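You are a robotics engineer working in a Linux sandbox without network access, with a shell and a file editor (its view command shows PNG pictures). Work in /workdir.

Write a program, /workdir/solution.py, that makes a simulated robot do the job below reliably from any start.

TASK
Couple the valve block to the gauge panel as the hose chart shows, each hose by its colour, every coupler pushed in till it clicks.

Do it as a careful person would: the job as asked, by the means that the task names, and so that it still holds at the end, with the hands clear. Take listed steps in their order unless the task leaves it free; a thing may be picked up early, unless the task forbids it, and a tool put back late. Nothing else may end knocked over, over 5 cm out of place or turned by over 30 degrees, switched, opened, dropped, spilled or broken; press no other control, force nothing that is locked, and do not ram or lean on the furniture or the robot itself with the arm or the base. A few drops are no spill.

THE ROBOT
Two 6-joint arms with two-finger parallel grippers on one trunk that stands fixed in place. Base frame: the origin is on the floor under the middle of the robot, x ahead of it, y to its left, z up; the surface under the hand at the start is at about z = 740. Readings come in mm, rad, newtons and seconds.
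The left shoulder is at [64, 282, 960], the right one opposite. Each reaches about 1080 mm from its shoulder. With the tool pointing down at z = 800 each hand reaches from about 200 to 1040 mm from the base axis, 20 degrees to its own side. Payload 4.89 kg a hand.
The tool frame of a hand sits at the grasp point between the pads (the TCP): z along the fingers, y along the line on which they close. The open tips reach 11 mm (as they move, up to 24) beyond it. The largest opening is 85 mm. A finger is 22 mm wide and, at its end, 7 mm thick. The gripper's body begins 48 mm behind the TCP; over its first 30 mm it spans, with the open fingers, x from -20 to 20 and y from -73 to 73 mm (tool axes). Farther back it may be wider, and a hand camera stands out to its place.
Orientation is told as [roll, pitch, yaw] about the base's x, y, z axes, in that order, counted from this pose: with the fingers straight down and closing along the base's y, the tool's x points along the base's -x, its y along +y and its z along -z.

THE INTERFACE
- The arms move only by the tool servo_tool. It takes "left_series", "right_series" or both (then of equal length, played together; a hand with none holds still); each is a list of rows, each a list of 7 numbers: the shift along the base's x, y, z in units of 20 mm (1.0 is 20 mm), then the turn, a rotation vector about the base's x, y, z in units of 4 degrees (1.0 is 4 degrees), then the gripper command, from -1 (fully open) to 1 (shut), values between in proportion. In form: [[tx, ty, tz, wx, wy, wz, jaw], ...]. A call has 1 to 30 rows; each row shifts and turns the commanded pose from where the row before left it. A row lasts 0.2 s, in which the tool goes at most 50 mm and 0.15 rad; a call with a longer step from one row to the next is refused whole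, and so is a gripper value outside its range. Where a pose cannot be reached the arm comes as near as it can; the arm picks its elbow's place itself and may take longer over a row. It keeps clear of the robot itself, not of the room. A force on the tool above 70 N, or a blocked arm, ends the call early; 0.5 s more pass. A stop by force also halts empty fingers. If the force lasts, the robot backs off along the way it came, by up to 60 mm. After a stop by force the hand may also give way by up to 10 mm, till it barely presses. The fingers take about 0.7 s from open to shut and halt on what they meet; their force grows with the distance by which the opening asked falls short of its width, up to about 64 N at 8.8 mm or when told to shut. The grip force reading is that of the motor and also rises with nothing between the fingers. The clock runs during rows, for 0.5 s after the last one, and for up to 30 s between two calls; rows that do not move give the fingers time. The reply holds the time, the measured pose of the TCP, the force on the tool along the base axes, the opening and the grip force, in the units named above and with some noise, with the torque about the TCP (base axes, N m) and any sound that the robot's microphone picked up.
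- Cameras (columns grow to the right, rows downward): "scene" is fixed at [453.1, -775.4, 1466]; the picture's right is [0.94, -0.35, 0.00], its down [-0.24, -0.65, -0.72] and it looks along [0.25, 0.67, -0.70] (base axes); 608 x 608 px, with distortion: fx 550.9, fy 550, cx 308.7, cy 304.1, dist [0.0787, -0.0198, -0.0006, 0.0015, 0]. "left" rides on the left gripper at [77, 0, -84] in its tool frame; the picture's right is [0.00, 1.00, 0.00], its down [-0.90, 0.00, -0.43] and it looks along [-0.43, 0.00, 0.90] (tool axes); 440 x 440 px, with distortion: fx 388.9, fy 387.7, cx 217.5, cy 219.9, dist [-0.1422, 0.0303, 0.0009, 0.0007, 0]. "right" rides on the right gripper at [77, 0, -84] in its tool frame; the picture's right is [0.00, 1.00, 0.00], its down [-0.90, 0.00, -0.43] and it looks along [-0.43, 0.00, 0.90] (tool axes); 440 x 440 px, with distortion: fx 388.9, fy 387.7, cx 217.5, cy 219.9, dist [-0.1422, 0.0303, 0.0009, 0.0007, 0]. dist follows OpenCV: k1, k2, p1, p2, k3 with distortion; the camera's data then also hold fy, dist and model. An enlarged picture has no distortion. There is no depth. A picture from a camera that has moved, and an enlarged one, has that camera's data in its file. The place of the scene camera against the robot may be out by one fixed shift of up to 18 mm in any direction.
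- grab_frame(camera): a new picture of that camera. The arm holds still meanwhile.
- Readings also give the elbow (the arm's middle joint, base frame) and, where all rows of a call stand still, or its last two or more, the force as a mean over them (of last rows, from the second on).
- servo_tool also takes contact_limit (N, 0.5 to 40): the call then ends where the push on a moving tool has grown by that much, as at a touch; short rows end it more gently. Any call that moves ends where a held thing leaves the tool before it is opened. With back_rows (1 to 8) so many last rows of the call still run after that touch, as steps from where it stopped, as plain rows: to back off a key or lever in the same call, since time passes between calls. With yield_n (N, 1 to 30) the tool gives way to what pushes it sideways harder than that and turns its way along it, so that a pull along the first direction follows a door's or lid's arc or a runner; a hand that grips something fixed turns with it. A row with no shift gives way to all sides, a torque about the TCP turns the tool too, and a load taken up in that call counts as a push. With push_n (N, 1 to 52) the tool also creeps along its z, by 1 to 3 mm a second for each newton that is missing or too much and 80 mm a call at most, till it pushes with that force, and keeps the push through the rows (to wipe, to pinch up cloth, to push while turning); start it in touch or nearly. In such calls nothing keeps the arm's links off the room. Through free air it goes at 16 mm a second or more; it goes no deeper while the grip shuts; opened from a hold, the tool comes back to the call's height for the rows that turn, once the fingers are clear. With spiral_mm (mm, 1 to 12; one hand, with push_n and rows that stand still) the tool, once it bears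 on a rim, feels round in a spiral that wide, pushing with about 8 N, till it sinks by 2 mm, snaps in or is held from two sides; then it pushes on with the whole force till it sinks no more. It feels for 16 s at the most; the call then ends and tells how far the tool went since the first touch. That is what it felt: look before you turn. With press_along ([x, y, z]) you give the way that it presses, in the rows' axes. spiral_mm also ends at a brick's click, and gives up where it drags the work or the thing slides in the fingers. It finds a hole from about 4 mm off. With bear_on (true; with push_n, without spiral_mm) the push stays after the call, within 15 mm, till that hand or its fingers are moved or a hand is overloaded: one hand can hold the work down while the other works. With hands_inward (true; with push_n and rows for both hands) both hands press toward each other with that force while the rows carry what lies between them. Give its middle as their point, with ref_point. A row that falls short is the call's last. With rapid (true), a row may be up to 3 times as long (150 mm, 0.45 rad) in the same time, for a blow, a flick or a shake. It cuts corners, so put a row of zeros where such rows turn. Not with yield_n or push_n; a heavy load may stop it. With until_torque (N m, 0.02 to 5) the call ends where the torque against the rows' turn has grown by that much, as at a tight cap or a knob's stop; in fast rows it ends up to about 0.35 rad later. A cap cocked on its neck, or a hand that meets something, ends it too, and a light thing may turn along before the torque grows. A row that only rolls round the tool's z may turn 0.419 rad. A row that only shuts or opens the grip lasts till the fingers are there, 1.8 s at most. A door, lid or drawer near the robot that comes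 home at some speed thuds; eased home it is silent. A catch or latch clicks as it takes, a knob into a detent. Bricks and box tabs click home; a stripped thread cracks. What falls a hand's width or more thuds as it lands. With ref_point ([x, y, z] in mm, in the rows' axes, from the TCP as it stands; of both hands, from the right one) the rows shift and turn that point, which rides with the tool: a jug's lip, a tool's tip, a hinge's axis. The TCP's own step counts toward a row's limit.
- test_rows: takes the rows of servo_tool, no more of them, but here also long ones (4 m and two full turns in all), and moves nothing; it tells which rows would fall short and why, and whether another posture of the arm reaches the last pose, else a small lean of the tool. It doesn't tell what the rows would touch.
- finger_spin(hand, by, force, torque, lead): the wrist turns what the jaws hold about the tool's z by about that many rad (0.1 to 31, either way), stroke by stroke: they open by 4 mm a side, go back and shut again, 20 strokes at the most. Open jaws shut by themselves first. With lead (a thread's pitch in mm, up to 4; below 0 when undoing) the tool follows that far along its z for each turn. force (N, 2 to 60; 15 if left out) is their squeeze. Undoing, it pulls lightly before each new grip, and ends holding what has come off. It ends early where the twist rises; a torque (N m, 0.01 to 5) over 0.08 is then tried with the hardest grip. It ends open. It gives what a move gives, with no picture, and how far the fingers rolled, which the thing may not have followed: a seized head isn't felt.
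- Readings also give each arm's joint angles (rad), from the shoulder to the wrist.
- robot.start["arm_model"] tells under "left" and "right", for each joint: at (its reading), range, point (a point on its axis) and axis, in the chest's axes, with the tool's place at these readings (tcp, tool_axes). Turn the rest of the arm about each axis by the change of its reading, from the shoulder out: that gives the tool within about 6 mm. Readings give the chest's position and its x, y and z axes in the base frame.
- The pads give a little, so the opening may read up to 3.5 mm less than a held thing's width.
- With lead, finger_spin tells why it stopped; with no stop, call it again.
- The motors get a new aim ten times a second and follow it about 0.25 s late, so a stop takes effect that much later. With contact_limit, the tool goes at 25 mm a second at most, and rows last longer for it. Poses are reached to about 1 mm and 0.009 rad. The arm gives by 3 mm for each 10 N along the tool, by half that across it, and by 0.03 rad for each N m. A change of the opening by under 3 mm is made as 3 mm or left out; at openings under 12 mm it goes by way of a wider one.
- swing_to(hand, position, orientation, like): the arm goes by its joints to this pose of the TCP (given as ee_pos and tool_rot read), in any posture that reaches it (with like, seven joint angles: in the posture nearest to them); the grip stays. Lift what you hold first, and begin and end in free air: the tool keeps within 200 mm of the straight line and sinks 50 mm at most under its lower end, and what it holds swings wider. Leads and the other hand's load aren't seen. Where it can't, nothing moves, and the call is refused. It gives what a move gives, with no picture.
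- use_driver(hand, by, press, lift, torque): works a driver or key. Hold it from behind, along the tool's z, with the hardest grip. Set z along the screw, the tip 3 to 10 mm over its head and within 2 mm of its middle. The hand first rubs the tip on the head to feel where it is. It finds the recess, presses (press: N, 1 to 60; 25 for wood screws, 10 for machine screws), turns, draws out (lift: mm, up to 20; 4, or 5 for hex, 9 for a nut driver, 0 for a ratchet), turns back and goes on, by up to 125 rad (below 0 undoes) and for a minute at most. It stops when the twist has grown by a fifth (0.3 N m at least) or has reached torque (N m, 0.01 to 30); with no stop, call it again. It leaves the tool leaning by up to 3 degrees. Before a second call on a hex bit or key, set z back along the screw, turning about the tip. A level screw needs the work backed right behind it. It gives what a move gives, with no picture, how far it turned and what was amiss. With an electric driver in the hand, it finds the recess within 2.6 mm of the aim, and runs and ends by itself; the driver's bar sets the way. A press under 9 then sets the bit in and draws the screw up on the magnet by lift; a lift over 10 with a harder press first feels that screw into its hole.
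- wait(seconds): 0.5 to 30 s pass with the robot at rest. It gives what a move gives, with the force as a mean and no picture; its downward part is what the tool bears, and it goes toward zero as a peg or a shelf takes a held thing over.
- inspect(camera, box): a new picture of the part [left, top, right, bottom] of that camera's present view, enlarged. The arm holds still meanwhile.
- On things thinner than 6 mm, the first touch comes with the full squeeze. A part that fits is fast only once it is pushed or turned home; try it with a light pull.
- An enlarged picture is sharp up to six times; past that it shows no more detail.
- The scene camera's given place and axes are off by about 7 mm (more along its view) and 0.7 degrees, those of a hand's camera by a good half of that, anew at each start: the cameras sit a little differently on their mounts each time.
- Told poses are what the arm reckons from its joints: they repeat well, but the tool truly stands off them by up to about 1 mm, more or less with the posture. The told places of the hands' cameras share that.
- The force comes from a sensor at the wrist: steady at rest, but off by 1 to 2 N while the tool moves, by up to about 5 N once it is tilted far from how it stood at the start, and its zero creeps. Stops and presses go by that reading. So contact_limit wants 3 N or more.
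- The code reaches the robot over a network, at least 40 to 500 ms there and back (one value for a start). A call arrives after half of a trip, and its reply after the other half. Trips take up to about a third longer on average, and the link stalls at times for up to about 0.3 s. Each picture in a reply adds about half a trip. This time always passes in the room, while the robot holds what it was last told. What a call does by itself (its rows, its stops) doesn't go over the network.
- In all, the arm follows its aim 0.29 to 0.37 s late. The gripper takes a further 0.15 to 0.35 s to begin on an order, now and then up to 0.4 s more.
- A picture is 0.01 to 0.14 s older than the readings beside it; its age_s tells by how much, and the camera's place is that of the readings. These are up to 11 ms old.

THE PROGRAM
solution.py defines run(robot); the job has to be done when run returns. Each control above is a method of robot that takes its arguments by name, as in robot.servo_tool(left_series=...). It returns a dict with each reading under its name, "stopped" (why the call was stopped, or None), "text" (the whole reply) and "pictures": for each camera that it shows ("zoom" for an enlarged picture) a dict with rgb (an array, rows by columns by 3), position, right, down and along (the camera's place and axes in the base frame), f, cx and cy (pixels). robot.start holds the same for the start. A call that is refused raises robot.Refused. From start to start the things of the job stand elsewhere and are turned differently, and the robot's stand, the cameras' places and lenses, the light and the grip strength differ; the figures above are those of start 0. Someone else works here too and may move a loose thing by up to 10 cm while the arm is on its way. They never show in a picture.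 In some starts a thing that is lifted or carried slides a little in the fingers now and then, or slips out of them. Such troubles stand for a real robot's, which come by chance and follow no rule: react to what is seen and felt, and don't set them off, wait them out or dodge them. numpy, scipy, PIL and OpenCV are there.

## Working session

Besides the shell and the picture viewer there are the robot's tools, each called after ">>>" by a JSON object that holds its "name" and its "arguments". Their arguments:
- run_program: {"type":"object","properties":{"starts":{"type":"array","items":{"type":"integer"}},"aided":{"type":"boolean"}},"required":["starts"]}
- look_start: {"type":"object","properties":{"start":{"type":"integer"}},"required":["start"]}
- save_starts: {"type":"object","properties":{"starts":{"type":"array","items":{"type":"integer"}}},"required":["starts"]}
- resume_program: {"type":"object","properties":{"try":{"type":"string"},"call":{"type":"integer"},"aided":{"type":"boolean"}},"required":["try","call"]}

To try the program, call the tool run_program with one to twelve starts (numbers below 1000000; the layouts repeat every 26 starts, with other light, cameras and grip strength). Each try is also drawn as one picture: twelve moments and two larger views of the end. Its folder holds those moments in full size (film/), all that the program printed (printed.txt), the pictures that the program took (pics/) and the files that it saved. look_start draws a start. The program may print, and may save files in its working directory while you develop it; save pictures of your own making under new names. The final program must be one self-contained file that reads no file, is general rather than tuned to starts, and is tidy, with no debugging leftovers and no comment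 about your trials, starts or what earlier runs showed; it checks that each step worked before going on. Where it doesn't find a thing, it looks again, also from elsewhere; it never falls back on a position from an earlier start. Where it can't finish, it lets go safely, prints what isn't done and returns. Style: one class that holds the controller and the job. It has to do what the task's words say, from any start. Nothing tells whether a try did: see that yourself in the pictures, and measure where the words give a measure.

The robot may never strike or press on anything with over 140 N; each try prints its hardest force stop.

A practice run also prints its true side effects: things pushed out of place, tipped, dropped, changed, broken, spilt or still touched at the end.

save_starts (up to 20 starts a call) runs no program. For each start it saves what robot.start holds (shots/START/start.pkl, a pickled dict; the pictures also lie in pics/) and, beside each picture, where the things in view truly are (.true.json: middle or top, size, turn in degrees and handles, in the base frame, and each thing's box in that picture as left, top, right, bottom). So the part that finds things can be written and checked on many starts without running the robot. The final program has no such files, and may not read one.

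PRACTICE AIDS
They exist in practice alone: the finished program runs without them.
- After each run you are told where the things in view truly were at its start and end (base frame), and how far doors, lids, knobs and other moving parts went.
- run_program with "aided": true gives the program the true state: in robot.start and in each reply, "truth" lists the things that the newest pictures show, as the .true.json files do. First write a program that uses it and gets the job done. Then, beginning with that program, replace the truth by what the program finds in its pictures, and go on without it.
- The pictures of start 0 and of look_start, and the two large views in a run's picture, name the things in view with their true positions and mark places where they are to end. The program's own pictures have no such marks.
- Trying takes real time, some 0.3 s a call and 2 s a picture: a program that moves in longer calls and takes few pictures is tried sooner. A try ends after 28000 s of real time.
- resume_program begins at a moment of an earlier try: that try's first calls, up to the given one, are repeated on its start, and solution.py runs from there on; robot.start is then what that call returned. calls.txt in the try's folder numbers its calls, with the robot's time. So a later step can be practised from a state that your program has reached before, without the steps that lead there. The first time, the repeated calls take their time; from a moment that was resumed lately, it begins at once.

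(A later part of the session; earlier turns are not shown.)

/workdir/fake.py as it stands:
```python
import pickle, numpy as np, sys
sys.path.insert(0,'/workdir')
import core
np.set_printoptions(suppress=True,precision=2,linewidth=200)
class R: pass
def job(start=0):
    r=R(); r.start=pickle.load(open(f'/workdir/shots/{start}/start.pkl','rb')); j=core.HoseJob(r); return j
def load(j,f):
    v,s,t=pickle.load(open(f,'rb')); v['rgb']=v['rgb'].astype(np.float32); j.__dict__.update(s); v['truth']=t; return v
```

>>> {"name": "run_program", "arguments": {"starts": [26,27,29,30,31,32,33,35,38,39,41,47], "aided": true}}

```text
start 26: the program ran to its end; ended at 1214 s after 637 calls; force stops 0; side effects: none; picture: runs/024_start26/film.png
truly, at the start (base frame, mm): red test hose middle [862.0, -336.0, 743.0]; red coupler middle [711.0, -310.0, 748.0], turned -92.0 degrees; red coupler middle [710.0, -350.0, 748.0], turned -92.0 degrees; blue test hose middle [831.0, 292.0, 745.0]; blue coupler middle [730.0, 408.0, 748.0], turned -126.0 degrees; blue coupler middle [705.0, 377.0, 748.0], turned -132.0 degrees; yellow test hose middle [770.0, 177.0, 743.0]; yellow coupler middle [619.0, 203.0, 748.0], turned -92.0 degrees; yellow coupler middle [616.0, 163.0, 748.0], turned -92.0 degrees; green test hose middle [743.0, -470.0, 743.0]; green coupler middle [590.0, -459.0, 748.0], turned -86.0 degrees; green coupler middle [592.0, -499.0, 748.0], turned -86.0 degrees; black test hose middle [861.0, 318.0, 745.0]; black coupler middle [708.0, 322.0, 748.0], turned -86.0 degrees; black coupler middle [714.0, 284.0, 748.0], turned -90.0 degrees; orange test hose middle [740.0, -259.0, 743.0]
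truly, at the end (base frame, mm): red test hose middle [746.0, -35.0, 845.0]; red coupler middle [836.0, -3.0, 804.0], turned 110.0 degrees; red coupler middle [698.0, 85.0, 812.0], turned -95.0 degrees; blue test hose middle [767.0, 156.0, 849.0]; blue coupler middle [698.0, 39.0, 812.0], turned -89.0 degrees; blue coupler middle [836.0, 105.0, 804.0], turned 31.0 degrees; yellow test hose middle [834.0, 8.0, 848.0]; yellow coupler middle [698.0, -7.0, 812.0], turned -95.0 degrees; yellow coupler middle [836.0, -111.0, 804.0], turned 24.0 degrees; green test hose middle [801.0, -75.0, 860.0]; green coupler middle [836.0, 50.0, 804.0], turned 91.0 degrees; green coupler middle [698.0, -53.0, 812.0], turned -90.0 degrees; black test hose middle [816.0, -58.0, 855.0]; black coupler middle [836.0, -165.0, 804.0], turned -129.0 degrees; black coupler middle [699.0, -98.0, 817.0], turned 83.0 degrees; orange test hose middle [831.0, -167.0, 847.0]
truly, parts that move: parts scale tare button slides from 0 (shut) to 2 (open) mm: -0 at the start, -0 to -0 on the way, -0 at the end

start 27: the program ran to its end; ended at 1559 s after 702 calls; force stops 0; side effects: none; picture: runs/024_start27/film.png
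truly, at the start (base frame, mm): red test hose middle [874.0, -362.0, 745.0]; red coupler middle [714.0, -378.0, 748.0], turned -76.0 degrees; red coupler middle [740.0, -409.0, 748.0], turned -86.0 degrees; blue test hose middle [829.0, 371.0, 743.0]; blue coupler middle [676.0, 360.0, 748.0], turned -78.0 degrees; blue coupler middle [685.0, 321.0, 748.0], turned -78.0 degrees; yellow test hose middle [928.0, 140.0, 743.0]; yellow coupler middle [784.0, 186.0, 748.0], turned -106.0 degrees; yellow coupler middle [773.0, 147.0, 748.0], turned -106.0 degrees; green test hose middle [816.0, -441.0, 744.0]; green coupler middle [678.0, -478.0, 748.0], turned -60.0 degrees; green coupler middle [675.0, -522.0, 748.0], turned -64.0 degrees; black test hose middle [839.0, 226.0, 743.0]; black coupler middle [687.0, 246.0, 748.0], turned -90.0 degrees; black coupler middle [687.0, 206.0, 748.0], turned -90.0 degrees; orange test hose middle [760.0, -157.0, 771.0]
truly, at the end (base frame, mm): red test hose middle [854.0, 60.0, 837.0]; red coupler middle [886.0, -53.0, 804.0], turned -59.0 degrees; red coupler middle [749.0, 35.0, 812.0], turned 95.0 degrees; blue test hose middle [846.0, -54.0, 832.0]; blue coupler middle [886.0, 55.0, 804.0], turned 51.0 degrees; blue coupler middle [748.0, -11.0, 812.0], turned -91.0 degrees; yellow test hose middle [875.0, -35.0, 846.0]; yellow coupler middle [748.0, -57.0, 812.0], turned 51.0 degrees; yellow coupler middle [886.0, -161.0, 804.0], turned -7.0 degrees; green test hose middle [892.0, -114.0, 848.0]; green coupler middle [886.0, 1.0, 804.0], turned 166.0 degrees; green coupler middle [748.0, -103.0, 812.0], turned -90.0 degrees; black test hose middle [795.0, -262.0, 865.0]; black coupler middle [886.0, -215.0, 804.0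], turned 74.0 degrees; black coupler middle [748.0, -149.0, 812.0], turned -99.0 degrees; orange test hose middle [897.0, -207.0, 847.0]
truly, parts that move: parts scale tare button slides from 0 (shut) to 2 (open) mm: -0 at the start, -0 to -0 on the way, -0 at the end

start 29: the program ran to its end; ended at 1245 s after 608 calls; force stops 0; side effects: none; picture: runs/024_start29/film.png
truly, at the start (base frame, mm): red test hose middle [855.0, -369.0, 743.0]; red coupler middle [722.0, -294.0, 748.0], turned -112.0 degrees; red coupler middle [707.0, -331.0, 748.0], turned -112.0 degrees; blue test hose middle [849.0, 541.0, 743.0]; blue coupler middle [712.0, 474.0, 748.0], turned -56.0 degrees; blue coupler middle [734.0, 441.0, 748.0], turned -56.0 degrees; yellow test hose middle [790.0, 298.0, 743.0]; yellow coupler middle [648.0, 240.0, 748.0], turned -60.0 degrees; yellow coupler middle [668.0, 205.0, 748.0], turned -60.0 degrees; green test hose middle [793.0, -472.0, 743.0]; green coupler middle [654.0, -406.0, 748.0], turned -108.0 degrees; green coupler middle [642.0, -445.0, 748.0], turned -108.0 degrees; black test hose middle [750.0, 403.0, 743.0]; black coupler middle [597.0, 392.0, 748.0], turned -79.0 degrees; black coupler middle [605.0, 353.0, 748.0], turned -79.0 degrees; orange test hose middle [805.0, -221.0, 743.0]
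truly, at the end (base frame, mm): red test hose middle [742.0, 11.0, 869.0]; red coupler middle [836.0, 47.0, 804.0], turned 84.0 degrees; red coupler middle [698.0, 135.0, 812.0], turned -92.0 degrees; blue test hose middle [795.0, 51.0, 837.0]; blue coupler middle [836.0, 155.0, 804.0], turned 36.0 degrees; blue coupler middle [698.0, 89.0, 812.0], turned -91.0 degrees; yellow test hose middle [813.0, 62.0, 835.0]; yellow coupler middle [698.0, 43.0, 812.0], turned -89.0 degrees; yellow coupler middle [836.0, -61.0, 804.0], turned 71.0 degrees; green test hose middle [829.0, -26.0, 835.0]; green coupler middle [836.0, 101.0, 804.0], turned 145.0 degrees; green coupler middle [698.0, -3.0, 812.0], turned -93.0 degrees; black test hose middle [746.0, -160.0, 857.0]; black coupler middle [836.0, -115.0, 804.0], turned 70.0 degrees; black coupler middle [698.0, -49.0, 812.0], turned -91.0 degrees; orange test hose middle [824.0, -118.0, 832.0]

start 30: the program ran to its end; ended at 1552 s after 733 calls; force stops 0; side effects: none; picture: runs/024_start30/film.png
truly, at the start (base frame, mm): red test hose middle [900.0, -294.0, 743.0]; red coupler middle [747.0, -296.0, 748.0], turned -82.0 degrees; red coupler middle [752.0, -336.0, 748.0], turned -82.0 degrees; blue test hose middle [871.0, 513.0, 743.0]; blue coupler middle [724.0, 474.0, 748.0], turned -68.0 degrees; blue coupler middle [739.0, 437.0, 748.0], turned -68.0 degrees; yellow test hose middle [795.0, 204.0, 755.0]; yellow coupler middle [648.0, 231.0, 748.0], turned -99.0 degrees; yellow coupler middle [642.0, 191.0, 748.0], turned -99.0 degrees; green test hose middle [834.0, -467.0, 743.0]; green coupler middle [692.0, -410.0, 748.0], turned -104.0 degrees; green coupler middle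 [682.0, -449.0, 748.0], turned -104.0 degrees; black test hose middle [907.0, 305.0, 743.0]; black coupler middle [761.0, 351.0, 748.0], turned -100.0 degrees; black coupler middle [754.0, 311.0, 748.0], turned -100.0 degrees; orange test hose middle [905.0, -183.0, 743.0]
truly, at the end (base frame, mm): red test hose middle [869.0, 161.0, 833.0]; red coupler middle [749.0, 135.0, 812.0], turned -82.0 degrees; red coupler middle [886.0, 48.0, 804.0], turned 67.0 degrees; blue test hose middle [831.0, 51.0, 838.0]; blue coupler middle [886.0, 155.0, 804.0], turned 38.0 degrees; blue coupler middle [748.0, 89.0, 812.0], turned -90.0 degrees; yellow test hose middle [878.0, 59.0, 843.0]; yellow coupler middle [748.0, 43.0, 812.0], turned -89.0 degrees; yellow coupler middle [886.0, -61.0, 804.0], turned 89.0 degrees; green test hose middle [786.0, 108.0, 819.0]; green coupler middle [748.0, -3.0, 812.0], turned -88.0 degrees; green coupler middle [886.0, 101.0, 804.0], turned 166.0 degrees; black test hose middle [793.0, -151.0, 834.0]; black coupler middle [886.0, -115.0, 804.0], turned 30.0 degrees; black coupler middle [748.0, -49.0, 812.0], turned -97.0 degrees; orange test hose middle [791.0, -22.0, 819.0]

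start 31: the program ran to its end; ended at 1430 s after 769 calls; force stops 1, the hardest at 90 N; side effects: none; picture: runs/024_start31/film.png
truly, at the start (base frame, mm): red test hose middle [854.0, -459.0, 745.0]; red coupler middle [740.0, -351.0, 748.0], turned -129.0 degrees; red coupler middle [725.0, -388.0, 748.0], turned -129.0 degrees; blue test hose middle [852.0, 302.0, 747.0]; blue coupler middle [746.0, 412.0, 748.0], turned -133.0 degrees; blue coupler middle [722.0, 380.0, 748.0], turned -129.0 degrees; yellow test hose middle [796.0, 256.0, 746.0]; yellow coupler middle [652.0, 207.0, 748.0], turned -64.0 degrees; yellow coupler middle [669.0, 171.0, 748.0], turned -64.0 degrees; green test hose middle [797.0, -431.0, 744.0]; green coupler middle [645.0, -442.0, 748.0], turned -78.0 degrees; green coupler middle [652.0, -483.0, 748.0], turned -80.0 degrees; black test hose middle [812.0, 357.0, 743.0]; black coupler middle [661.0, 326.0, 748.0], turned -72.0 degrees; black coupler middle [675.0, 289.0, 748.0], turned -72.0 degrees; orange test hose middle [907.0, -298.0, 743.0]
truly, at the end (base frame, mm): red test hose middle [812.0, 113.0, 816.0]; red coupler middle [836.0, -3.0, 804.0], turned 78.0 degrees; blue test hose middle [800.0, -6.0, 822.0]; blue coupler middle [836.0, 105.0, 804.0], turned 50.0 degrees; yellow test hose middle [839.0, -8.0, 843.0]; yellow coupler middle [836.0, -111.0, 804.0], turned 96.0 degrees; green test hose middle [833.0, -47.0, 906.0]; green coupler middle [836.0, 51.0, 804.0], turned -101.0 degrees; black test hose middle [749.0, -211.0, 853.0]; black coupler middle [836.0, -165.0, 804.0], turned 83.0 degrees; orange test hose middle [728.0, -36.0, 829.0]; orange coupler middle [836.0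, -57.0, 804.0], turned 137.0 degrees
truly, parts that move: parts scale tare button slides from 0 (shut) to 2 (open) mm: -0 at the start, -0 to -0 on the way, -0 at the end

start 32: the program ran to its end; ended at 1465 s after 658 calls; force stops 0; side effects: none; picture: runs/024_start32/film.png
truly, at the start (base frame, mm): red test hose middle [758.0, -295.0, 743.0]; red coupler middle [605.0, -290.0, 748.0], turned -84.0 degrees; red coupler middle [609.0, -330.0, 748.0], turned -84.0 degrees; blue test hose middle [882.0, 407.0, 744.0]; blue coupler middle [734.0, 436.0, 748.0], turned -87.0 degrees; blue coupler middle [728.0, 407.0, 748.0], turned -100.0 degrees; yellow test hose middle [813.0, 269.0, 743.0]; yellow coupler middle [661.0, 288.0, 748.0], turned -90.0 degrees; yellow coupler middle [661.0, 248.0, 748.0], turned -90.0 degrees; green test hose middle [856.0, -427.0, 743.0]; green coupler middle [706.0, -394.0, 748.0], turned -95.0 degrees; green coupler middle [703.0, -434.0, 748.0], turned -95.0 degrees; black test hose middle [747.0, 411.0, 744.0]; black coupler middle [598.0, 403.0, 748.0], turned -83.0 degrees; black coupler middle [598.0, 364.0, 748.0], turned -79.0 degrees; orange test hose middle [754.0, -184.0, 743.0]
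truly, at the end (base frame, mm): red test hose middle [838.0, 141.0, 882.0]; red coupler middle [836.0, 47.0, 804.0], turned 161.0 degrees; red coupler middle [698.0, 135.0, 812.0], turned -82.0 degrees; blue test hose middle [768.0, 207.0, 850.0]; blue coupler middle [698.0, 90.0, 812.0], turned -88.0 degrees; blue coupler middle [836.0, 156.0, 804.0], turned 18.0 degrees; yellow test hose middle [840.0, 48.0, 867.0]; yellow coupler middle [836.0, -61.0, 804.0], turned 94.0 degrees; yellow coupler middle [698.0, 44.0, 812.0], turned -96.0 degrees; green test hose middle [820.0, 19.0, 924.0]; green coupler middle [698.0, -3.0, 812.0], turned -90.0 degrees; green coupler middle [836.0, 101.0, 804.0], turned 72.0 degrees; black test hose middle [752.0, -163.0, 851.0]; black coupler middle [836.0, -115.0, 804.0], turned 79.0 degrees; black coupler middle [699.0, -49.0, 812.0], turned -95.0 degrees; orange test hose middle [732.0, 19.0, 835.0]
truly, parts that move: parts scale tare button slides from 0 (shut) to 2 (open) mm: -0 at the start, -0 to -0 on the way, -0 at the end

start 33: the program ran to its end; ended at 2186 s after 1038 calls; force stops 8, the hardest at 114 N; side effects: th red b is still touched; picture: runs/024_start33/film.png
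truly, at the start (base frame, mm): red test hose middle [883.0, -258.0, 743.0]; red coupler middle [734.0, -223.0, 748.0], turned -96.0 degrees; red coupler middle [730.0, -263.0, 748.0], turned -96.0 degrees; blue test hose middle [955.0, 461.0, 745.0]; blue coupler middle [793.0, 484.0, 748.0], turned -93.0 degrees; blue coupler middle [817.0, 446.0, 748.0], turned -101.0 degrees; yellow test hose middle [808.0, 276.0, 743.0]; yellow coupler middle [666.0, 328.0, 748.0], turned -109.0 degrees; yellow coupler middle [654.0, 291.0, 748.0], turned -109.0 degrees; green test hose middle [800.0, -296.0, 743.0]; green coupler middle [647.0, -284.0, 748.0], turned -58.0 degrees; green coupler middle [669.0, -318.0, 748.0], turned -58.0 degrees; black test hose middle [834.0, 407.0, 743.0]; black coupler middle [687.0, 428.0, 748.0], turned -89.0 degrees; black coupler middle [677.0, 388.0, 748.0], turned -89.0 degrees; orange test hose middle [833.0, -137.0, 743.0]
truly, at the end (base frame, mm): red test hose middle [696.0, 315.0, 755.0]; red coupler middle [734.0, 350.0, 749.0], turned 68.0 degrees; red coupler middle [804.0, 451.0, 785.0], turned 144.0 degrees; blue test hose middle [851.0, 108.0, 868.0]; blue coupler middle [886.0, 205.0, 804.0], turned 173.0 degrees; blue coupler middle [748.0, 139.0, 812.0], turned 18.0 degrees; yellow test hose middle [862.0, 112.0, 834.0]; yellow coupler middle [748.0, 93.0, 812.0], turned -88.0 degrees; yellow coupler middle [886.0, -11.0, 804.0], turned 89.0 degrees; green test hose middle [884.0, 18.0, 836.0]; green coupler middle [748.0, 47.0, 812.0], turned -88.0 degrees; green coupler middle [885.0, 151.0, 804.0], turned 28.0 degrees; black test hose middle [793.0, -111.0, 849.0]; black coupler middle [886.0, -65.0, 804.0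], turned 77.0 degrees; black coupler middle [747.0, 1.0, 812.0], turned -94.0 degrees; orange test hose middle [856.0, -73.0, 811.0]

start 35: the program ran to its end; ended at 1382 s after 638 calls; force stops 0; side effects: none; picture: runs/024_start35/film.png
truly, at the start (base frame, mm): red test hose middle [918.0, -488.0, 743.0]; red coupler middle [776.0, -430.0, 748.0], turned -105.0 degrees; red coupler middle [766.0, -469.0, 748.0], turned -105.0 degrees; blue test hose middle [948.0, 293.0, 743.0]; blue coupler middle [795.0, 297.0, 748.0], turned -84.0 degrees; blue coupler middle [799.0, 257.0, 748.0], turned -84.0 degrees; yellow test hose middle [892.0, 78.0, 743.0]; yellow coupler middle [747.0, 103.0, 748.0], turned -104.0 degrees; yellow coupler middle [737.0, 64.0, 748.0], turned -104.0 degrees; green test hose middle [806.0, -597.0, 743.0]; green coupler middle [659.0, -555.0, 748.0], turned -98.0 degrees; green coupler middle [653.0, -595.0, 748.0], turned -98.0 degrees; black test hose middle [903.0, 184.0, 743.0]; black coupler middle [750.0, 183.0, 748.0], turned -82.0 degrees; black coupler middle [755.0, 144.0, 748.0], turned -82.0 degrees; orange test hose middle [846.0, -369.0, 743.0]
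truly, at the end (base frame, mm): red test hose middle [798.0, -141.0, 866.0]; red coupler middle [886.0, -103.0, 804.0], turned 117.0 degrees; red coupler middle [748.0, -15.0, 812.0], turned -91.0 degrees; blue test hose middle [866.0, -85.0, 843.0]; blue coupler middle [885.0, 6.0, 807.0], turned 62.0 degrees; blue coupler middle [748.0, -61.0, 812.0], turned -99.0 degrees; yellow test hose middle [867.0, -86.0, 827.0]; yellow coupler middle [748.0, -107.0, 812.0], turned -96.0 degrees; yellow coupler middle [886.0, -211.0, 804.0], turned 53.0 degrees; green test hose middle [870.0, -173.0, 858.0]; green coupler middle [886.0, -49.0, 804.0], turned 98.0 degrees; green coupler middle [748.0, -153.0, 812.0], turned -90.0 degrees; black test hose middle [797.0, -312.0, 859.0]; black coupler middle [886.0, -265.0, 804.0], turned 78.0 degrees; black coupler middle [748.0, -199.0, 812.0], turned -99.0 degrees; orange test hose middle [867.0, -268.0, 825.0]

start 38: the program ran to its end; ended at 1441 s after 689 calls; force stops 0; side effects: none; picture: runs/024_start38/film.png
truly, at the start (base frame, mm): red test hose middle [824.0, -416.0, 743.0]; red coupler middle [674.0, -382.0, 748.0], turned -95.0 degrees; red coupler middle [671.0, -422.0, 748.0], turned -95.0 degrees; blue test hose middle [891.0, 344.0, 743.0]; blue coupler middle [742.0, 381.0, 748.0], turned -96.0 degrees; blue coupler middle [738.0, 341.0, 748.0], turned -96.0 degrees; yellow test hose middle [918.0, 184.0, 744.0]; yellow coupler middle [766.0, 181.0, 748.0], turned -83.0 degrees; yellow coupler middle [770.0, 141.0, 748.0], turned -82.0 degrees; green test hose middle [913.0, -540.0, 743.0]; green coupler middle [788.0, -452.0, 748.0], turned -118.0 degrees; green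 coupler middle [770.0, -487.0, 748.0], turned -118.0 degrees; black test hose middle [888.0, 245.0, 745.0]; black coupler middle [739.0, 284.0, 748.0], turned -100.0 degrees; black coupler middle [736.0, 252.0, 748.0], turned -98.0 degrees; orange test hose middle [896.0, -309.0, 743.0]
truly, at the end (base frame, mm): red test hose middle [859.0, 64.0, 814.0]; red coupler middle [748.0, 35.0, 812.0], turned -85.0 degrees; red coupler middle [886.0, -53.0, 804.0], turned 84.0 degrees; blue test hose middle [857.0, -42.0, 828.0]; blue coupler middle [886.0, 55.0, 804.0], turned 40.0 degrees; blue coupler middle [748.0, -11.0, 812.0], turned -94.0 degrees; yellow test hose middle [885.0, -45.0, 833.0]; yellow coupler middle [886.0, -160.0, 804.0], turned 98.0 degrees; yellow coupler middle [748.0, -57.0, 812.0], turned -83.0 degrees; green test hose middle [886.0, -116.0, 846.0]; green coupler middle [887.0, 0.0, 807.0], turned 151.0 degrees; green coupler middle [747.0, -103.0, 812.0], turned -90.0 degrees; black test hose middle [797.0, -261.0, 853.0]; black coupler middle [886.0, -215.0, 804.0], turned 75.0 degrees; black coupler middle [748.0, -149.0, 812.0], turned -97.0 degrees; orange test hose middle [776.0, -80.0, 848.0]
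truly, parts that move: parts scale tare button slides from 0 (shut) to 2 (open) mm: -0 at the start, -0 to -0 on the way, -0 at the end

start 39: the program ran to its end; ended at 1555 s after 763 calls; force stops 0; side effects: none; picture: runs/024_start39/film.png
truly, at the start (base frame, mm): red test hose middle [867.0, -294.0, 744.0]; red coupler middle [714.0, -290.0, 748.0], turned -82.0 degrees; red coupler middle [718.0, -330.0, 748.0], turned -87.0 degrees; blue test hose middle [820.0, 437.0, 744.0]; blue coupler middle [671.0, 473.0, 748.0], turned -97.0 degrees; blue coupler middle [668.0, 432.0, 748.0], turned -95.0 degrees; yellow test hose middle [851.0, 238.0, 743.0]; yellow coupler middle [707.0, 277.0, 748.0], turned -106.0 degrees; yellow coupler middle [696.0, 238.0, 748.0], turned -106.0 degrees; green test hose middle [937.0, -446.0, 743.0]; green coupler middle [815.0, -354.0, 748.0], turned -119.0 degrees; green coupler middle [795.0, -389.0, 748.0], turned -119.0 degrees; black test hose middle [881.0, 437.0, 746.0]; black coupler middle [738.0, 372.0, 748.0], turned -64.0 degrees; black coupler middle [771.0, 337.0, 748.0], turned -57.0 degrees; orange test hose middle [937.0, -254.0, 744.0]
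truly, at the end (base frame, mm): red test hose middle [861.0, 170.0, 827.0]; red coupler middle [748.0, 135.0, 812.0], turned -92.0 degrees; red coupler middle [886.0, 47.0, 804.0], turned 85.0 degrees; blue test hose middle [822.0, 194.0, 815.0]; blue coupler middle [748.0, 89.0, 812.0], turned -89.0 degrees; blue coupler middle [886.0, 155.0, 804.0], turned 21.0 degrees; yellow test hose middle [880.0, 62.0, 849.0]; yellow coupler middle [886.0, -60.0, 804.0], turned 60.0 degrees; yellow coupler middle [748.0, 44.0, 812.0], turned -90.0 degrees; green test hose middle [875.0, 9.0, 915.0]; green coupler middle [748.0, -3.0, 812.0], turned -90.0 degrees; green coupler middle [886.0, 101.0, 804.0], turned 65.0 degrees; black test hose middle [797.0, -165.0, 835.0]; black coupler middle [886.0, -115.0, 804.0], turned 44.0 degrees; black coupler middle [748.0, -50.0, 812.0], turned -95.0 degrees; orange test hose middle [873.0, -118.0, 855.0]

start 41: the program ran to its end; ended at 1226 s after 622 calls; force stops 0; side effects: none; picture: runs/024_start41/film.png
truly, at the start (base frame, mm): red test hose middle [753.0, -327.0, 743.0]; red coupler middle [600.0, -326.0, 748.0], turned -83.0 degrees; red coupler middle [605.0, -366.0, 748.0], turned -83.0 degrees; blue test hose middle [750.0, 489.0, 743.0]; blue coupler middle [613.0, 421.0, 748.0], turned -56.0 degrees; blue coupler middle [635.0, 388.0, 748.0], turned -56.0 degrees; yellow test hose middle [709.0, 45.0, 761.0]; yellow coupler middle [618.0, 154.0, 748.0], turned -107.0 degrees; yellow coupler middle [606.0, 116.0, 748.0], turned -107.0 degrees; green test hose middle [825.0, -544.0, 743.0]; green coupler middle [691.0, -469.0, 748.0], turned -111.0 degrees; green coupler middle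 [677.0, -506.0, 748.0], turned -111.0 degrees; black test hose middle [833.0, 289.0, 743.0]; black coupler middle [688.0, 337.0, 748.0], turned -101.0 degrees; black coupler middle [680.0, 298.0, 748.0], turned -100.0 degrees; orange test hose middle [823.0, -241.0, 743.0]
truly, at the end (base frame, mm): red test hose middle [808.0, 115.0, 814.0]; red coupler middle [836.0, -2.0, 804.0], turned 88.0 degrees; blue test hose middle [788.0, -3.0, 832.0]; blue coupler middle [836.0, 105.0, 804.0], turned 41.0 degrees; yellow test hose middle [854.0, -19.0, 837.0]; yellow coupler middle [836.0, -111.0, 804.0], turned 36.0 degrees; green test hose middle [827.0, -44.0, 912.0]; green coupler middle [836.0, 51.0, 804.0], turned 61.0 degrees; black test hose middle [748.0, -208.0, 846.0]; black coupler middle [836.0, -165.0, 804.0], turned 72.0 degrees; orange test hose middle [747.0, -45.0, 819.0]; orange coupler middle [836.0, -56.0, 804.0], turned 26.0 degrees

start 47: the program ran to its end; ended at 2158 s after 863 calls; force stops 4, the hardest at 104 N; side effects: th red a on the floor; th red b on the floor; th green a is still touched; th green b is still touched; picture: runs/024_start47/film.png
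truly, at the start (base frame, mm): red test hose middle [752.0, -273.0, 743.0]; red coupler middle [599.0, -283.0, 748.0], turned -79.0 degrees; red coupler middle [607.0, -322.0, 748.0], turned -79.0 degrees; blue test hose middle [816.0, 428.0, 743.0]; blue coupler middle [662.0, 435.0, 748.0], turned -89.0 degrees; blue coupler middle [668.0, 397.0, 748.0], turned -85.0 degrees; yellow test hose middle [783.0, 216.0, 743.0]; yellow coupler middle [651.0, 247.0, 748.0], turned -121.0 degrees; yellow coupler middle [630.0, 213.0, 748.0], turned -121.0 degrees; green test hose middle [885.0, -360.0, 743.0]; green coupler middle [735.0, -388.0, 748.0], turned -72.0 degrees; green coupler middle [747.0, -426.0, 748.0], turned -72.0 degrees; black test hose middle [836.0, 349.0, 743.0]; black coupler middle [684.0, 343.0, 748.0], turned -86.0 degrees; black coupler middle [689.0, 305.0, 748.0], turned -79.0 degrees; orange test hose middle [706.0, -59.0, 763.0]
truly, at the end (base frame, mm): red test hose middle [478.0, 136.0, 16.0]; blue test hose middle [763.0, 176.0, 794.0]; blue coupler middle [637.0, 271.0, 748.0], turned -156.0 degrees; blue coupler middle [698.0, 90.0, 814.0], turned -99.0 degrees; yellow test hose middle [740.0, -64.0, 824.0]; yellow coupler middle [836.0, -61.0, 804.0], turned -176.0 degrees; green test hose middle [717.0, -195.0, 1008.0]; green coupler middle [664.0, -78.0, 1034.0], turned 134.0 degrees; green coupler middle [659.0, -293.0, 1038.0], turned -64.0 degrees; black test hose middle [747.0, -161.0, 856.0]; black coupler middle [836.0, -115.0, 804.0], turned 76.0 degrees; black coupler middle [698.0, -49.0, 812.0], turned -93.0 degrees; orange test hose middle [833.0, -117.0, 829.0]; orange coupler middle [836.0, -7.0, 804.0], turned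 107.0 degrees; orange coupler middle [698.0, -95.0, 812.0], turned -94.0 degrees
```

```bash
cd /workdir
Q=1 python sm.py 30 runs/024_start{26,27,29,30,31,32,35,38,39,41} | cut -c1-200 | grep -v 'All six\|END'
```

```text
== runs/024_start26
 757 c401 v88 black E(17,344,8,31,0) pickl35 take r>6 ok l>R
== runs/024_start27
  69 c44 v18 orange E(-87,-180,8,23,0) pickr35 take ~ T21 l>4 ok r>L spiral ok
 261 c133 v36 yellow E(24,228,8,-16,0) pickl0 take LAY take T20 [the hanging end of the yellow hose was not wit]
 461 c201 v57 yellow take ~ T20 [the hanging end of the yellow hose was not wit]
 506 c224 v66 yellow take T19 l>5 ok r>A ok
 838 c377 v91 green E(-74,-442,8,26,0) pickr35 take ~ ~ l>2 ok r>B spiral ok
1256 c565 v127 red E(-65,-365,8,-3,0) pickr35 take !!left [the left arm was held up on its way]
1365 c610 v141 red take h? ~ ~ ~ l>3 ok r>P IH(-1,0,10) spiral ok
== runs/024_start29
 968 c473 v98 red E(9,-350,8,-22,0) pickr35 take l>3 ok r>P ok AGAIN
doubtful {(1, 2)}
== runs/024_start30
  63 c43 v18 yellow E(-101,212,8,-8,0) pickl35 take r>5 ok l>A spiral ok
 232 c127 v34 orange E(13,-226,8,18,0) pickr0 take LAY THUD !!left take T21 [the hanging end of the orange hose was not wit]
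 413 c195 v55 orange take T21 r>4 ok l>L ok
 546 c264 v64 black E(5,292,8,-9,0) pickl35 take !!left [the right arm was held up on its way]
 647 c307 v78 black take r>6 ok l>R ok
 780 c375 v87 green E(-59,-430,8,-14,0) pickr35 take !!left [the left arm was held up on its way]
 883 c420 v101 green take ~ h? ~ h? ~ ~ ~ h? l>2 spiral ok r>B ok
1055 c515 v125 blue E(-10,416,8,22,0) pickl35 take r>1 ok l>T IH(-2,0,9) spiral nobore SWEEP spiral nobore SWEEP spiral ok
1312 c624 v141 red E(-4,-316,8,8,0) pickr35 take l>3 spiral nobore SWEEP ok r>P IH(0,-1,7) spiral ok
== runs/024_start31
 410 c222 v58 blue E(8,384,8,-68,0) pickl35 [the fingers met something beside the blue coup]
 450 c245 v65 blue E(28,386,8,-62,0) pickl35 [the fingers met something beside the blue coup]
 487 c269 v72 blue E(8,384,8,-68,0) pickl35 take r>1 ok l>T IH(-3,-1,6) ok
 668 c363 v88 black E(-28,344,8,19,0) pickl35 [the fingers met something beside the black cou]
 878 c473 v111 red E(38,-321,8,-39,0) pickr35 take ~ l>3 IH(0,2,2) ok r>P ok
1056 c562 v129 green E(-46,-410,8,31,0) pickr35 [the fingers met something beside the green cou]
1090 c584 v136 green E(-59,-385,8,7,0) pickr35 [the fingers met something beside the green cou]
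1117 c606 v143 green E(-43,-419,8,38,0) pickr35 take l>2 ok !!90 r>B ok AGAIN
doubtful {(1, 1), (1, 2)}
1372 c744 v165 red AGAIN
== runs/024_start32
 643 c302 v68 blue E(-49,372,8,-33,0) pickl35 [the fingers met something beside the blue coup]
 872 c410 v91 red E(-90,-351,8,6,0) pickr35 take ~ l>3 IH(10,0,2) spiral nobore SWEEP nobore SWEEP spiral nobore [the bore of port 3 was not found]
1046 c485 v108 red LAY !!left take T14 l>3 ok r>P IH(0,0,8) spiral ok
== runs/024_start35
 654 c308 v66 blue E(51,388,8,6,0) pickl30 take r>1 [no click at port 1]
 861 c403 v81 blue l>T ok AGAIN
== runs/024_start38
 977 c477 v98 green E(18,-406,8,-27,0) pickr35 take l>2 [no click at port 2]
1115 c538 v113 green take ~ T15 l>2 r>B ok AGAIN
doubtful {(1, 1), (0, 2)}
1380 c664 v130 yellow AGAIN
== runs/024_start39
 430 c231 v58 orange E(53,-219,8,-30,0) pickr35 [the fingers met something beside the orange co]
 472 c254 v65 orange E(52,-219,8,-31,0) pickr35 [the fingers met something beside the orange co]
 522 c277 v72 orange E(53,-193,8,-27,0) pickr25 [the fingers met something beside the orange co]
 564 c299 v79 orange E(48,-228,8,-25,0) pickr35 [the fingers met something beside the orange co]
 605 c320 v86 orange E(52,-192,8,-27,0) pickr20 !!touch [the right arm was held up on its way]
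 666 c345 v93 orange !!touch [the right arm was held up on its way]
 668 c347 v93 orange take [the grip on the orange coupler was 0.0 mm wide]
 717 c367 v100 orange LAY E(-66,-409,8,-38,0) pickr35 take ~ ~ ~ l>4 spiral ok r>L IH(0,-2,10) spiral ok
1176 c578 v138 red E(-33,-310,8,44,0) pickr25 take l>3 IH(-1,2,1) ok r>P ok
== runs/024_start41
  59 c43 v18 yellow E(-82,184,8,-17,0) pickl35 take T30 r>5 ok l>A ok
 222 c129 v34 orange E(-16,-248,8,22,0) pickr10 take ~ LAY take T29 [the hanging end of the orange hose was not wit]
 412 c201 v57 orange take T28 r>4 ok l>L ok
```

```bash
cd /workdir && Q=1 python sm.py 30 runs/024_start{33,47} | cut -c1-220
```

```text
== runs/024_start33
 240 c129 v34 yellow E(-83,259,8,-19,0) pickl20 take r>5 ok l>A !!left ok
 467 c235 v50 black E(-72,318,8,1,0) pickl35 take r>6 ok l>R spiral ok
 670 c327 v66 green E(-103,-354,8,33,0) pickr35 take T14 l>2 ok r>B ok
 857 c416 v82 blue E(44,414,8,-4,0) pickl35 take LAY take ~ T31 [the hanging end of the blue hose was not withi]
1062 c489 v105 blue take T30 l>1 ok r>T ok
1237 c580 v114 red E(-16,-292,8,-5,0) pickr35 take l>3 ok !!reach !!reach r>P !!reach !!reach !!reach !!reach !!reach [the left hand is caught]
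1417 c658 v129 red r>P !!reach !!reach !!reach !!reach [the left hand is caught]
1451 c670 v129 red r>P !!reach !!reach !!reach [the left hand is caught]
1477 c682 v129 red r>P !!reach [the left hand is caught]
1499 c694 v129 red r>P [the left hand is caught]
1522 c706 v129 red r>P [the left hand is caught]
1544 c718 v129 red r>P !!reach !!reach !!reach !!reach [the left hand is caught]
1563 c730 v129 red r>P !!reach !!reach !!reach !!reach [the left hand is caught]
1582 c742 v129 red r>P !!95 [the left arm was held up on its way]
1587 c746 v129 red r>P !!reach !!reach [the left hand is caught]
1607 c758 v129 red r>P !!110 [the left arm was held up on its way]
1611 c762 v129 red r>P !!left [the left arm was held up on its way]
1621 c768 v129 red !!84 [the left arm was held up on its way]
doubtful {(1, 2), (1, 3)}
1662 c790 v135 red AGAIN
1703 c811 v135 orange AGAIN
1788 c857 v135 red !!105 [the left arm was held up on its way]
1803 c862 v135 red !!114 [the left arm was held up on its way]
1816 c869 v135 red !!93 [the left arm was held up on its way]
1829 c876 v135 red !!93 [the left arm was held up on its way]
1841 c883 v135 red !!96 [the left arm was held up on its way] POP !!left
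1854 c890 v135 red x x x UNPLUG [the grip on the red coupler was 2.7 mm wide]
1944 c933 v147 red x x x x x x UNPLUG [the grip on the red coupler was 4.5 mm wide]
2063 c982 v159 red x x x x x THUD x E(59,382,8,-126,0) pickl35
== runs/024_start47
  79 c42 v18 orange E(-86,-187,8,25,0) pickr35 take T20 l>4 ok r>L ok
 276 c124 v34 yellow E(-48,228,8,-31,0) pickl0 take T12 LAY take T22 [the hanging end of the yellow hose was not wit]
 499 c193 v55 yellow take T21 l>5 ok r>A ok
1287 c512 v112 red E(-100,-303,8,11,0) pickr35 take l>3 ok !!reach !!reach r>P !!reach !!reach !!reach !!reach !!reach [the left hand is caught]
1492 c589 v127 red r>P !!reach !!reach !!reach !!reach [the left hand is caught]
1530 c601 v127 red r>P !!reach !!reach !!reach [the left hand is caught]
1560 c613 v127 red r>P [the left hand is caught]
1586 c625 v127 red r>P !!reach !!reach [the left hand is caught]
1612 c637 v127 red r>P !!reach !!reach !!reach !!reach [the left hand is caught]
1635 c649 v127 red r>P !!reach !!reach !!reach !!reach [the left hand is caught]
1659 c661 v127 red r>P !!reach !!reach !!reach !!reach [the left hand is caught]
1682 c673 v127 red r>P !!86 [the left arm was held up on its way]
1693 c679 v127 red !!85 [the left arm was held up on its way]
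1706 c685 v127 red !!104 [the left arm was held up on its way]
1744 c700 v127 red !!left THUD, UNPLUG !!left !!left POP, !!touch [the left arm was held up on its way] LAY POP !!93 [the arms were held up on their way] THUD THUD,
doubtful {(1, 0), (1, 1)}
1926 c775 v139 blue AGAIN [no click at port 1]
1952 c787 v139 green AGAIN [no click at port 2]
1973 c798 v139 green x UNPLUG POP take h? T45
Traceback (most recent call last):
SystemError: time cap

2156.8 END real 3345.3
```

```bash
cd /workdir && awk '$1>=1340 && $1<=1400' runs/024_start33/log.txt | cut -c1-420 | tail -22; grep -n -m3 -A0 '^64[3-9]\|^ *6[6-9][0-9] ' runs/024_start33/calls.txt | cut -c1-200
```

```text
1351.9 c632 v129        . [ -3.7 -11.9  10.4] [ 70. -33.] [0.9 2.3 0.4] 24.3
1353.7 c633 v129        . [ 0.1 -0.9 35.7] [ 69.8 -33.1] [ 1.5  1.4 -0.8] 24.3
1355.2 c634 v129        . [ 0.1 -1.  35.9] [ 69.9 -33.1] [ 1.6  1.2 -0.6] 9.3
1357.2 c635 v129        . [ 0.  -2.  34.3] [ 69.9 -33.8] [ 1.   3.3 23.4] 9.3
1359.2 c636 v129        . [-0.2 -3.5 33.6] [ 70.  -33.4] [-0.7  1.1 26.7] 9.3
1361.3 c637 v129        . [ 0.2 -2.  32. ] [ 70.1 -33.8] [ 2.9  4.5 27.7] 9.3
1363.4 c638 v129        . [-0.6 -3.5 30.9] [ 70.  -33.7] [-0.4  2.6 29. ] 9.3
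1365.4 c639 v129        . [ 0.4 -2.2 30.7] [ 70.1 -33.8] [-0.5  4.7 32.8] 9.3
1367.4 c640 v129        . [ 0.  -3.3 30.4] [ 70.  -33.9] [-1.1  4.  36.4] 9.3
1367.4 c641 v129        HEARD snap
1369.5 c641 v129        . [ 0.3 -1.7 26.7] [ 70.2 -33.7] [-1.9  7.5 36.3] 9.3
1370.7 c642 v129        . [-0.1 -1.  26.8] [ 70. -33.] [ 2.5 -0.3  5.4] 9.3
1372.8 c643 v129        . [-0.1 -1.  26.8] [ 70. -33.] [ 1.7  0.8 -0.3] 26.4
1374.2 c644 v129        !! ['left hand out of reach, approached as far as the arm can: row 3 (row 3: the arm would meet the other arm; short by 9.0 mm and 0.0 rad)']
1374.2 c644 v129        . [ -5.9 -15.3  38.7] [ 70.  -33.1] [ 2.   1.8 -0.8] 26.4
1375.3 c645 v129        !! ['left hand out of reach, approached as far as the arm can: row 1 (row 1: the arm would meet the other arm; short by 18.0 mm and 0.0 rad)']
1375.3 c645 v129        . [ -5.9 -15.3  38.7] [ 70.  -33.1] [ 1.4  2.  -1.1] 26.4
1375.3 c646 v129  < work_on True cpu 0.17
1375.3 c646 v129  > work_on red
1375.3 c646 v129    > plug right (0 0)
1376.6 c647 v129      !! ['left hand out of reach, approached as far as the arm can: row 1 (row 1: the arm would meet the other arm; short by 38.0 mm and 0.0 rad)']
1395.6 c650 v129      !! ['left hand out of reach, approached as far as the arm can: row 5 (row 5: the arm would meet the other arm; short by 6.0 mm and 0.0 rad)']
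643:643 1372.8 s servo_tool
644:644 1374.2 s servo_tool
645:645 1375.3 s servo_tool
```

```bash
cd /workdir && grep -B7 -A3 'limit at 90' runs/024_start31/log.txt | cut -c1-250; echo; awk '$1>=880 && $1<=935' runs/024_start26/log.txt | cut -c1-130 | grep -A30 'plug left' | grep -v 'held_side\|sleeve_fr'| head -28
```

```text
1260.8 c677 v158        . [-1.8  3.6 30.7] [-70.2 -33.7] [-0.2  3.1 30. ] 9.2
1262.7 c678 v158        . [-2.3  5.5 30.3] [-70.1 -33.5] [-1.7  7.2 34.1] 9.2
1264.6 c679 v158        . [-1.4  4.1 30.3] [-70.  -33.7] [ 0.2  5.7 37. ] 9.2
1266.5 c680 v158        . [-2.1  5.7 29.7] [-70.2 -33.6] [-2.3  8.4 41.2] 9.2
1268.4 c681 v158        . [-1.5  4.8 29.4] [-70.2 -34. ] [-3.2  6.4 45.5] 9.2
1270.3 c682 v158        . [-2.1  5.9 28.3] [-70.2 -33.7] [-5.   8.3 46.7] 9.2
1270.3 c683 v158        HEARD snap
1271.0 c683 v158        !! ['heard: snap', 'stops so far: 1, the hardest at 90 N', 'stopped in row 1 (left hand): the force on the tool passed its limit at 90 N (the readings are from after the stop); the commanded pose is now the measured one']
1271.0 c683 v158        . [-1.9  6.2 29.2] [-70.2 -33.6] [-3.3  2.6  5.1] 9.2
1272.9 c684 v158        . [-2.   6.6 30.2] [-70.3 -33.6] [-4.3  2.  10.1] 9.2
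1273.8 c685 v158        . [-1.8  6.6 30.2] [-70.3 -33.5] [-5.7  3.7  8.5] 9.2

 898.1 c468 v103    > plug left (0 4)
 913.2 c473 v104      inhand [-1.8  0.1  0.2] 0 w 16.0
 919.2 c476 v104        . [-0.1 -0.  -6.8] [  0.3 -55.3] [1.2 2.9 1.2] 16.0
 920.3 c477 v104          . [-0.1  0.  -6.8] [ -0.  -55.3] [ 2.2 -2.6  0.6] 16.0
 921.4 c478 v104          . [-0.1 -0.  -6.9] [  0.6 -55.2] [-0.4  9.7  1.1] 16.0
 922.2 c479 v104          . [-0.2 -0.1 -6.9] [  0.3 -55.2] [0.5 4.1 1. ] 16.0
 922.2 c479 v104      < enter_bore True cpu 0.01
 922.2 c479 v104      > press_home left (0 4) [698.5 -99.2 830.6] 0 -55.0
 923.5 c480 v104        . [-5.8 -0.3  7.6] [  0.3 -55. ] [0.8 2.4 0.6] 24.4
 925.2 c481 v104        . [ 0.2 -0.  35.3] [ -0.2 -55.2] [ 1.   3.1 -0.8] 24.4
 926.6 c482 v104        . [ 0.2 -0.1 35.3] [ -0.2 -55.2] [ 1.   2.9 -0.9] 9.2
 928.5 c483 v104        . [-0.5  0.4 34.2] [  0.  -56.5] [-0.5  5.5 23. ] 9.2
 930.4 c484 v104        . [-2.1 -0.4 33.1] [  0.1 -56.5] [-2.   5.9 26.7] 9.2
 932.2 c485 v104        . [ 0.9  0.1 31.6] [  0.1 -57.3] [ 5.4  5.  29.1] 9.2
 934.1 c486 v104        . [-1.7  0.3 31.1] [  0.2 -56.7] [-3.   7.6 33.6] 9.2
```

```bash
cd /workdir && awk '$1>934.2 && $1<=965' runs/024_start26/log.txt | cut -c1-110 | head -16; echo 35; awk '$1>=775 && $1<=830' runs/024_start35/log.txt | cut -c1-110 | grep ' \. ' | awk 'NR%2==0' | head -12;  python - <<'E'
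import cv2,numpy as np
from fake import *
ims=[]
for st,ns in ((26,(104,)),(35,(80,81)),(38,(112,129)),(31,(157,))):
    j=job(st%26)
    for n in ns:
        v=load(j,f'runs/024_start{st}/v{n:03d}.pkl'); im=cv2.resize(v['rgb'].astype(np.uint8),(440,440))[...,::-1].copy(); cv2.putText(im,f'{st} {n}',(4,14),0,0.5,(0,255,255),1); ims.append(im)
cv2.imwrite('v/a.png',np.vstack([np.hstack(ims[i:i+3]) for i in range(0,6,3)]))
E
```

```text
 936.0 c487 v104        . [ 0.7  0.3 30.8] [  0.1 -57.6] [ 4.4  6.4 35.6] 9.2
 937.8 c488 v104        . [-1.3  0.4 30.3] [  0.4 -57.3] [-1.3  8.9 40.6] 9.2
 939.7 c489 v104        . [ 1.6  0.5 30. ] [  0.3 -58. ] [ 4.9  7.8 43.1] 9.2
 941.5 c490 v104        . [-0.   1.  29.8] [  0.4 -57.9] [ 1.9  9.1 47.2] 9.2
 943.4 c491 v104        . [ 1.7  0.3 29.2] [  0.3 -58.4] [ 6.3  8.7 49.9] 9.2
 945.3 c492 v104        . [ 0.8  0.7 29. ] [  0.6 -58.3] [ 2.5  9.9 54.2] 9.2
 946.6 c493 v104        . [ 1.7  0.8 29.4] [  0.  -55.8] [4.  4.3 5. ] 9.2
 948.2 c494 v104        . [ 1.7  0.9 29.4] [ -0.  -55.8] [ 0.8  4.1 -0.4] 24.8
 949.5 c495 v104        . [-4.7 -1.  33.4] [ -0.1 -54.4] [ 0.9  3.4 -0.8] 24.8
 951.0 c496 v104        . [-4.4 -0.  34.1] [  0.1 -54.5] [0.7 6.  0.6] 8.8
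 952.9 c497 v104        . [-4.5 -0.2 33.9] [  0.4 -56.3] [ 3.8  6.8 25.9] 8.8
 954.8 c498 v104        . [-6.3 -2.  33.1] [  0.1 -56.3] [-1.8  6.1 29.2] 8.8
 956.6 c499 v104        . [-5.1 -1.3 32.1] [  0.4 -56.7] [ 1.4  5.6 32.6] 8.8
 958.5 c500 v104        . [-14.8  -1.4  18.1] [  0.1 -54.8] [-23.4   9.2  13.5] 0.00
 960.4 c501 v104        . [-14.9  -2.2  18.2] [  0.2 -55. ] [-24.3   7.9  16.9] 0.00
 962.2 c502 v104        . [-14.7  -2.3  18.1] [  0.2 -55.4] [-24.5   7.8  22.5] 0.00
35
 776.8 c359 v81          . [ 0.2  0.4 -8.6] [  0.4 -33.1] [ 2.4  4.7 -0.8] 16.0
 779.5 c361 v81        . [-12.5   0.1   9. ] [  0. -33.] [ 1.7  0.3 -2.3] 25.5
 783.3 c363 v81        . [-1.   0.9 34.5] [ -0.  -32.8] [ 1.   0.1 -2.7] 9.1
 787.5 c365 v81        . [-1.4  0.6 32.9] [ -0.1 -33.6] [-2.7 -2.1 21.1] 9.1
 791.7 c367 v81        . [-1.5  0.6 31.7] [ -0.  -33.8] [-3.4 -2.2 27.8] 9.1
 795.9 c369 v81        . [-1.2  0.7 31.2] [  0.  -34.1] [-4.2 -1.7 33.5] 9.1
 800.1 c371 v81        . [-1.   0.9 30.7] [ -0.1 -34.6] [-3.8 -2.5 39.7] 9.1
 804.4 c373 v81        . [-0.9  1.  30.3] [ -0.1 -34.6] [-5.8 -2.  47.6] 9.1
 808.6 c375 v81        . [-1.3  0.8 29.9] [ -0.1 -34.8] [-7.9 -3.4 53.6] 9.1
 812.6 c377 v81        . [-1.2  0.6 31.9] [ -0.  -33.2] [ 1.3  0.2 -2.7] 24.3
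 815.6 c379 v81        . [-2.3  0.4 23.9] [  0.1 -32.5] [ 0.8 -0.2 -1.8] 16.3
 818.6 c381 v81        . [ 2.2  0.2 38.4] [  0.1 -32.8] [ 0.9  0.  -3.7] 24.7
```

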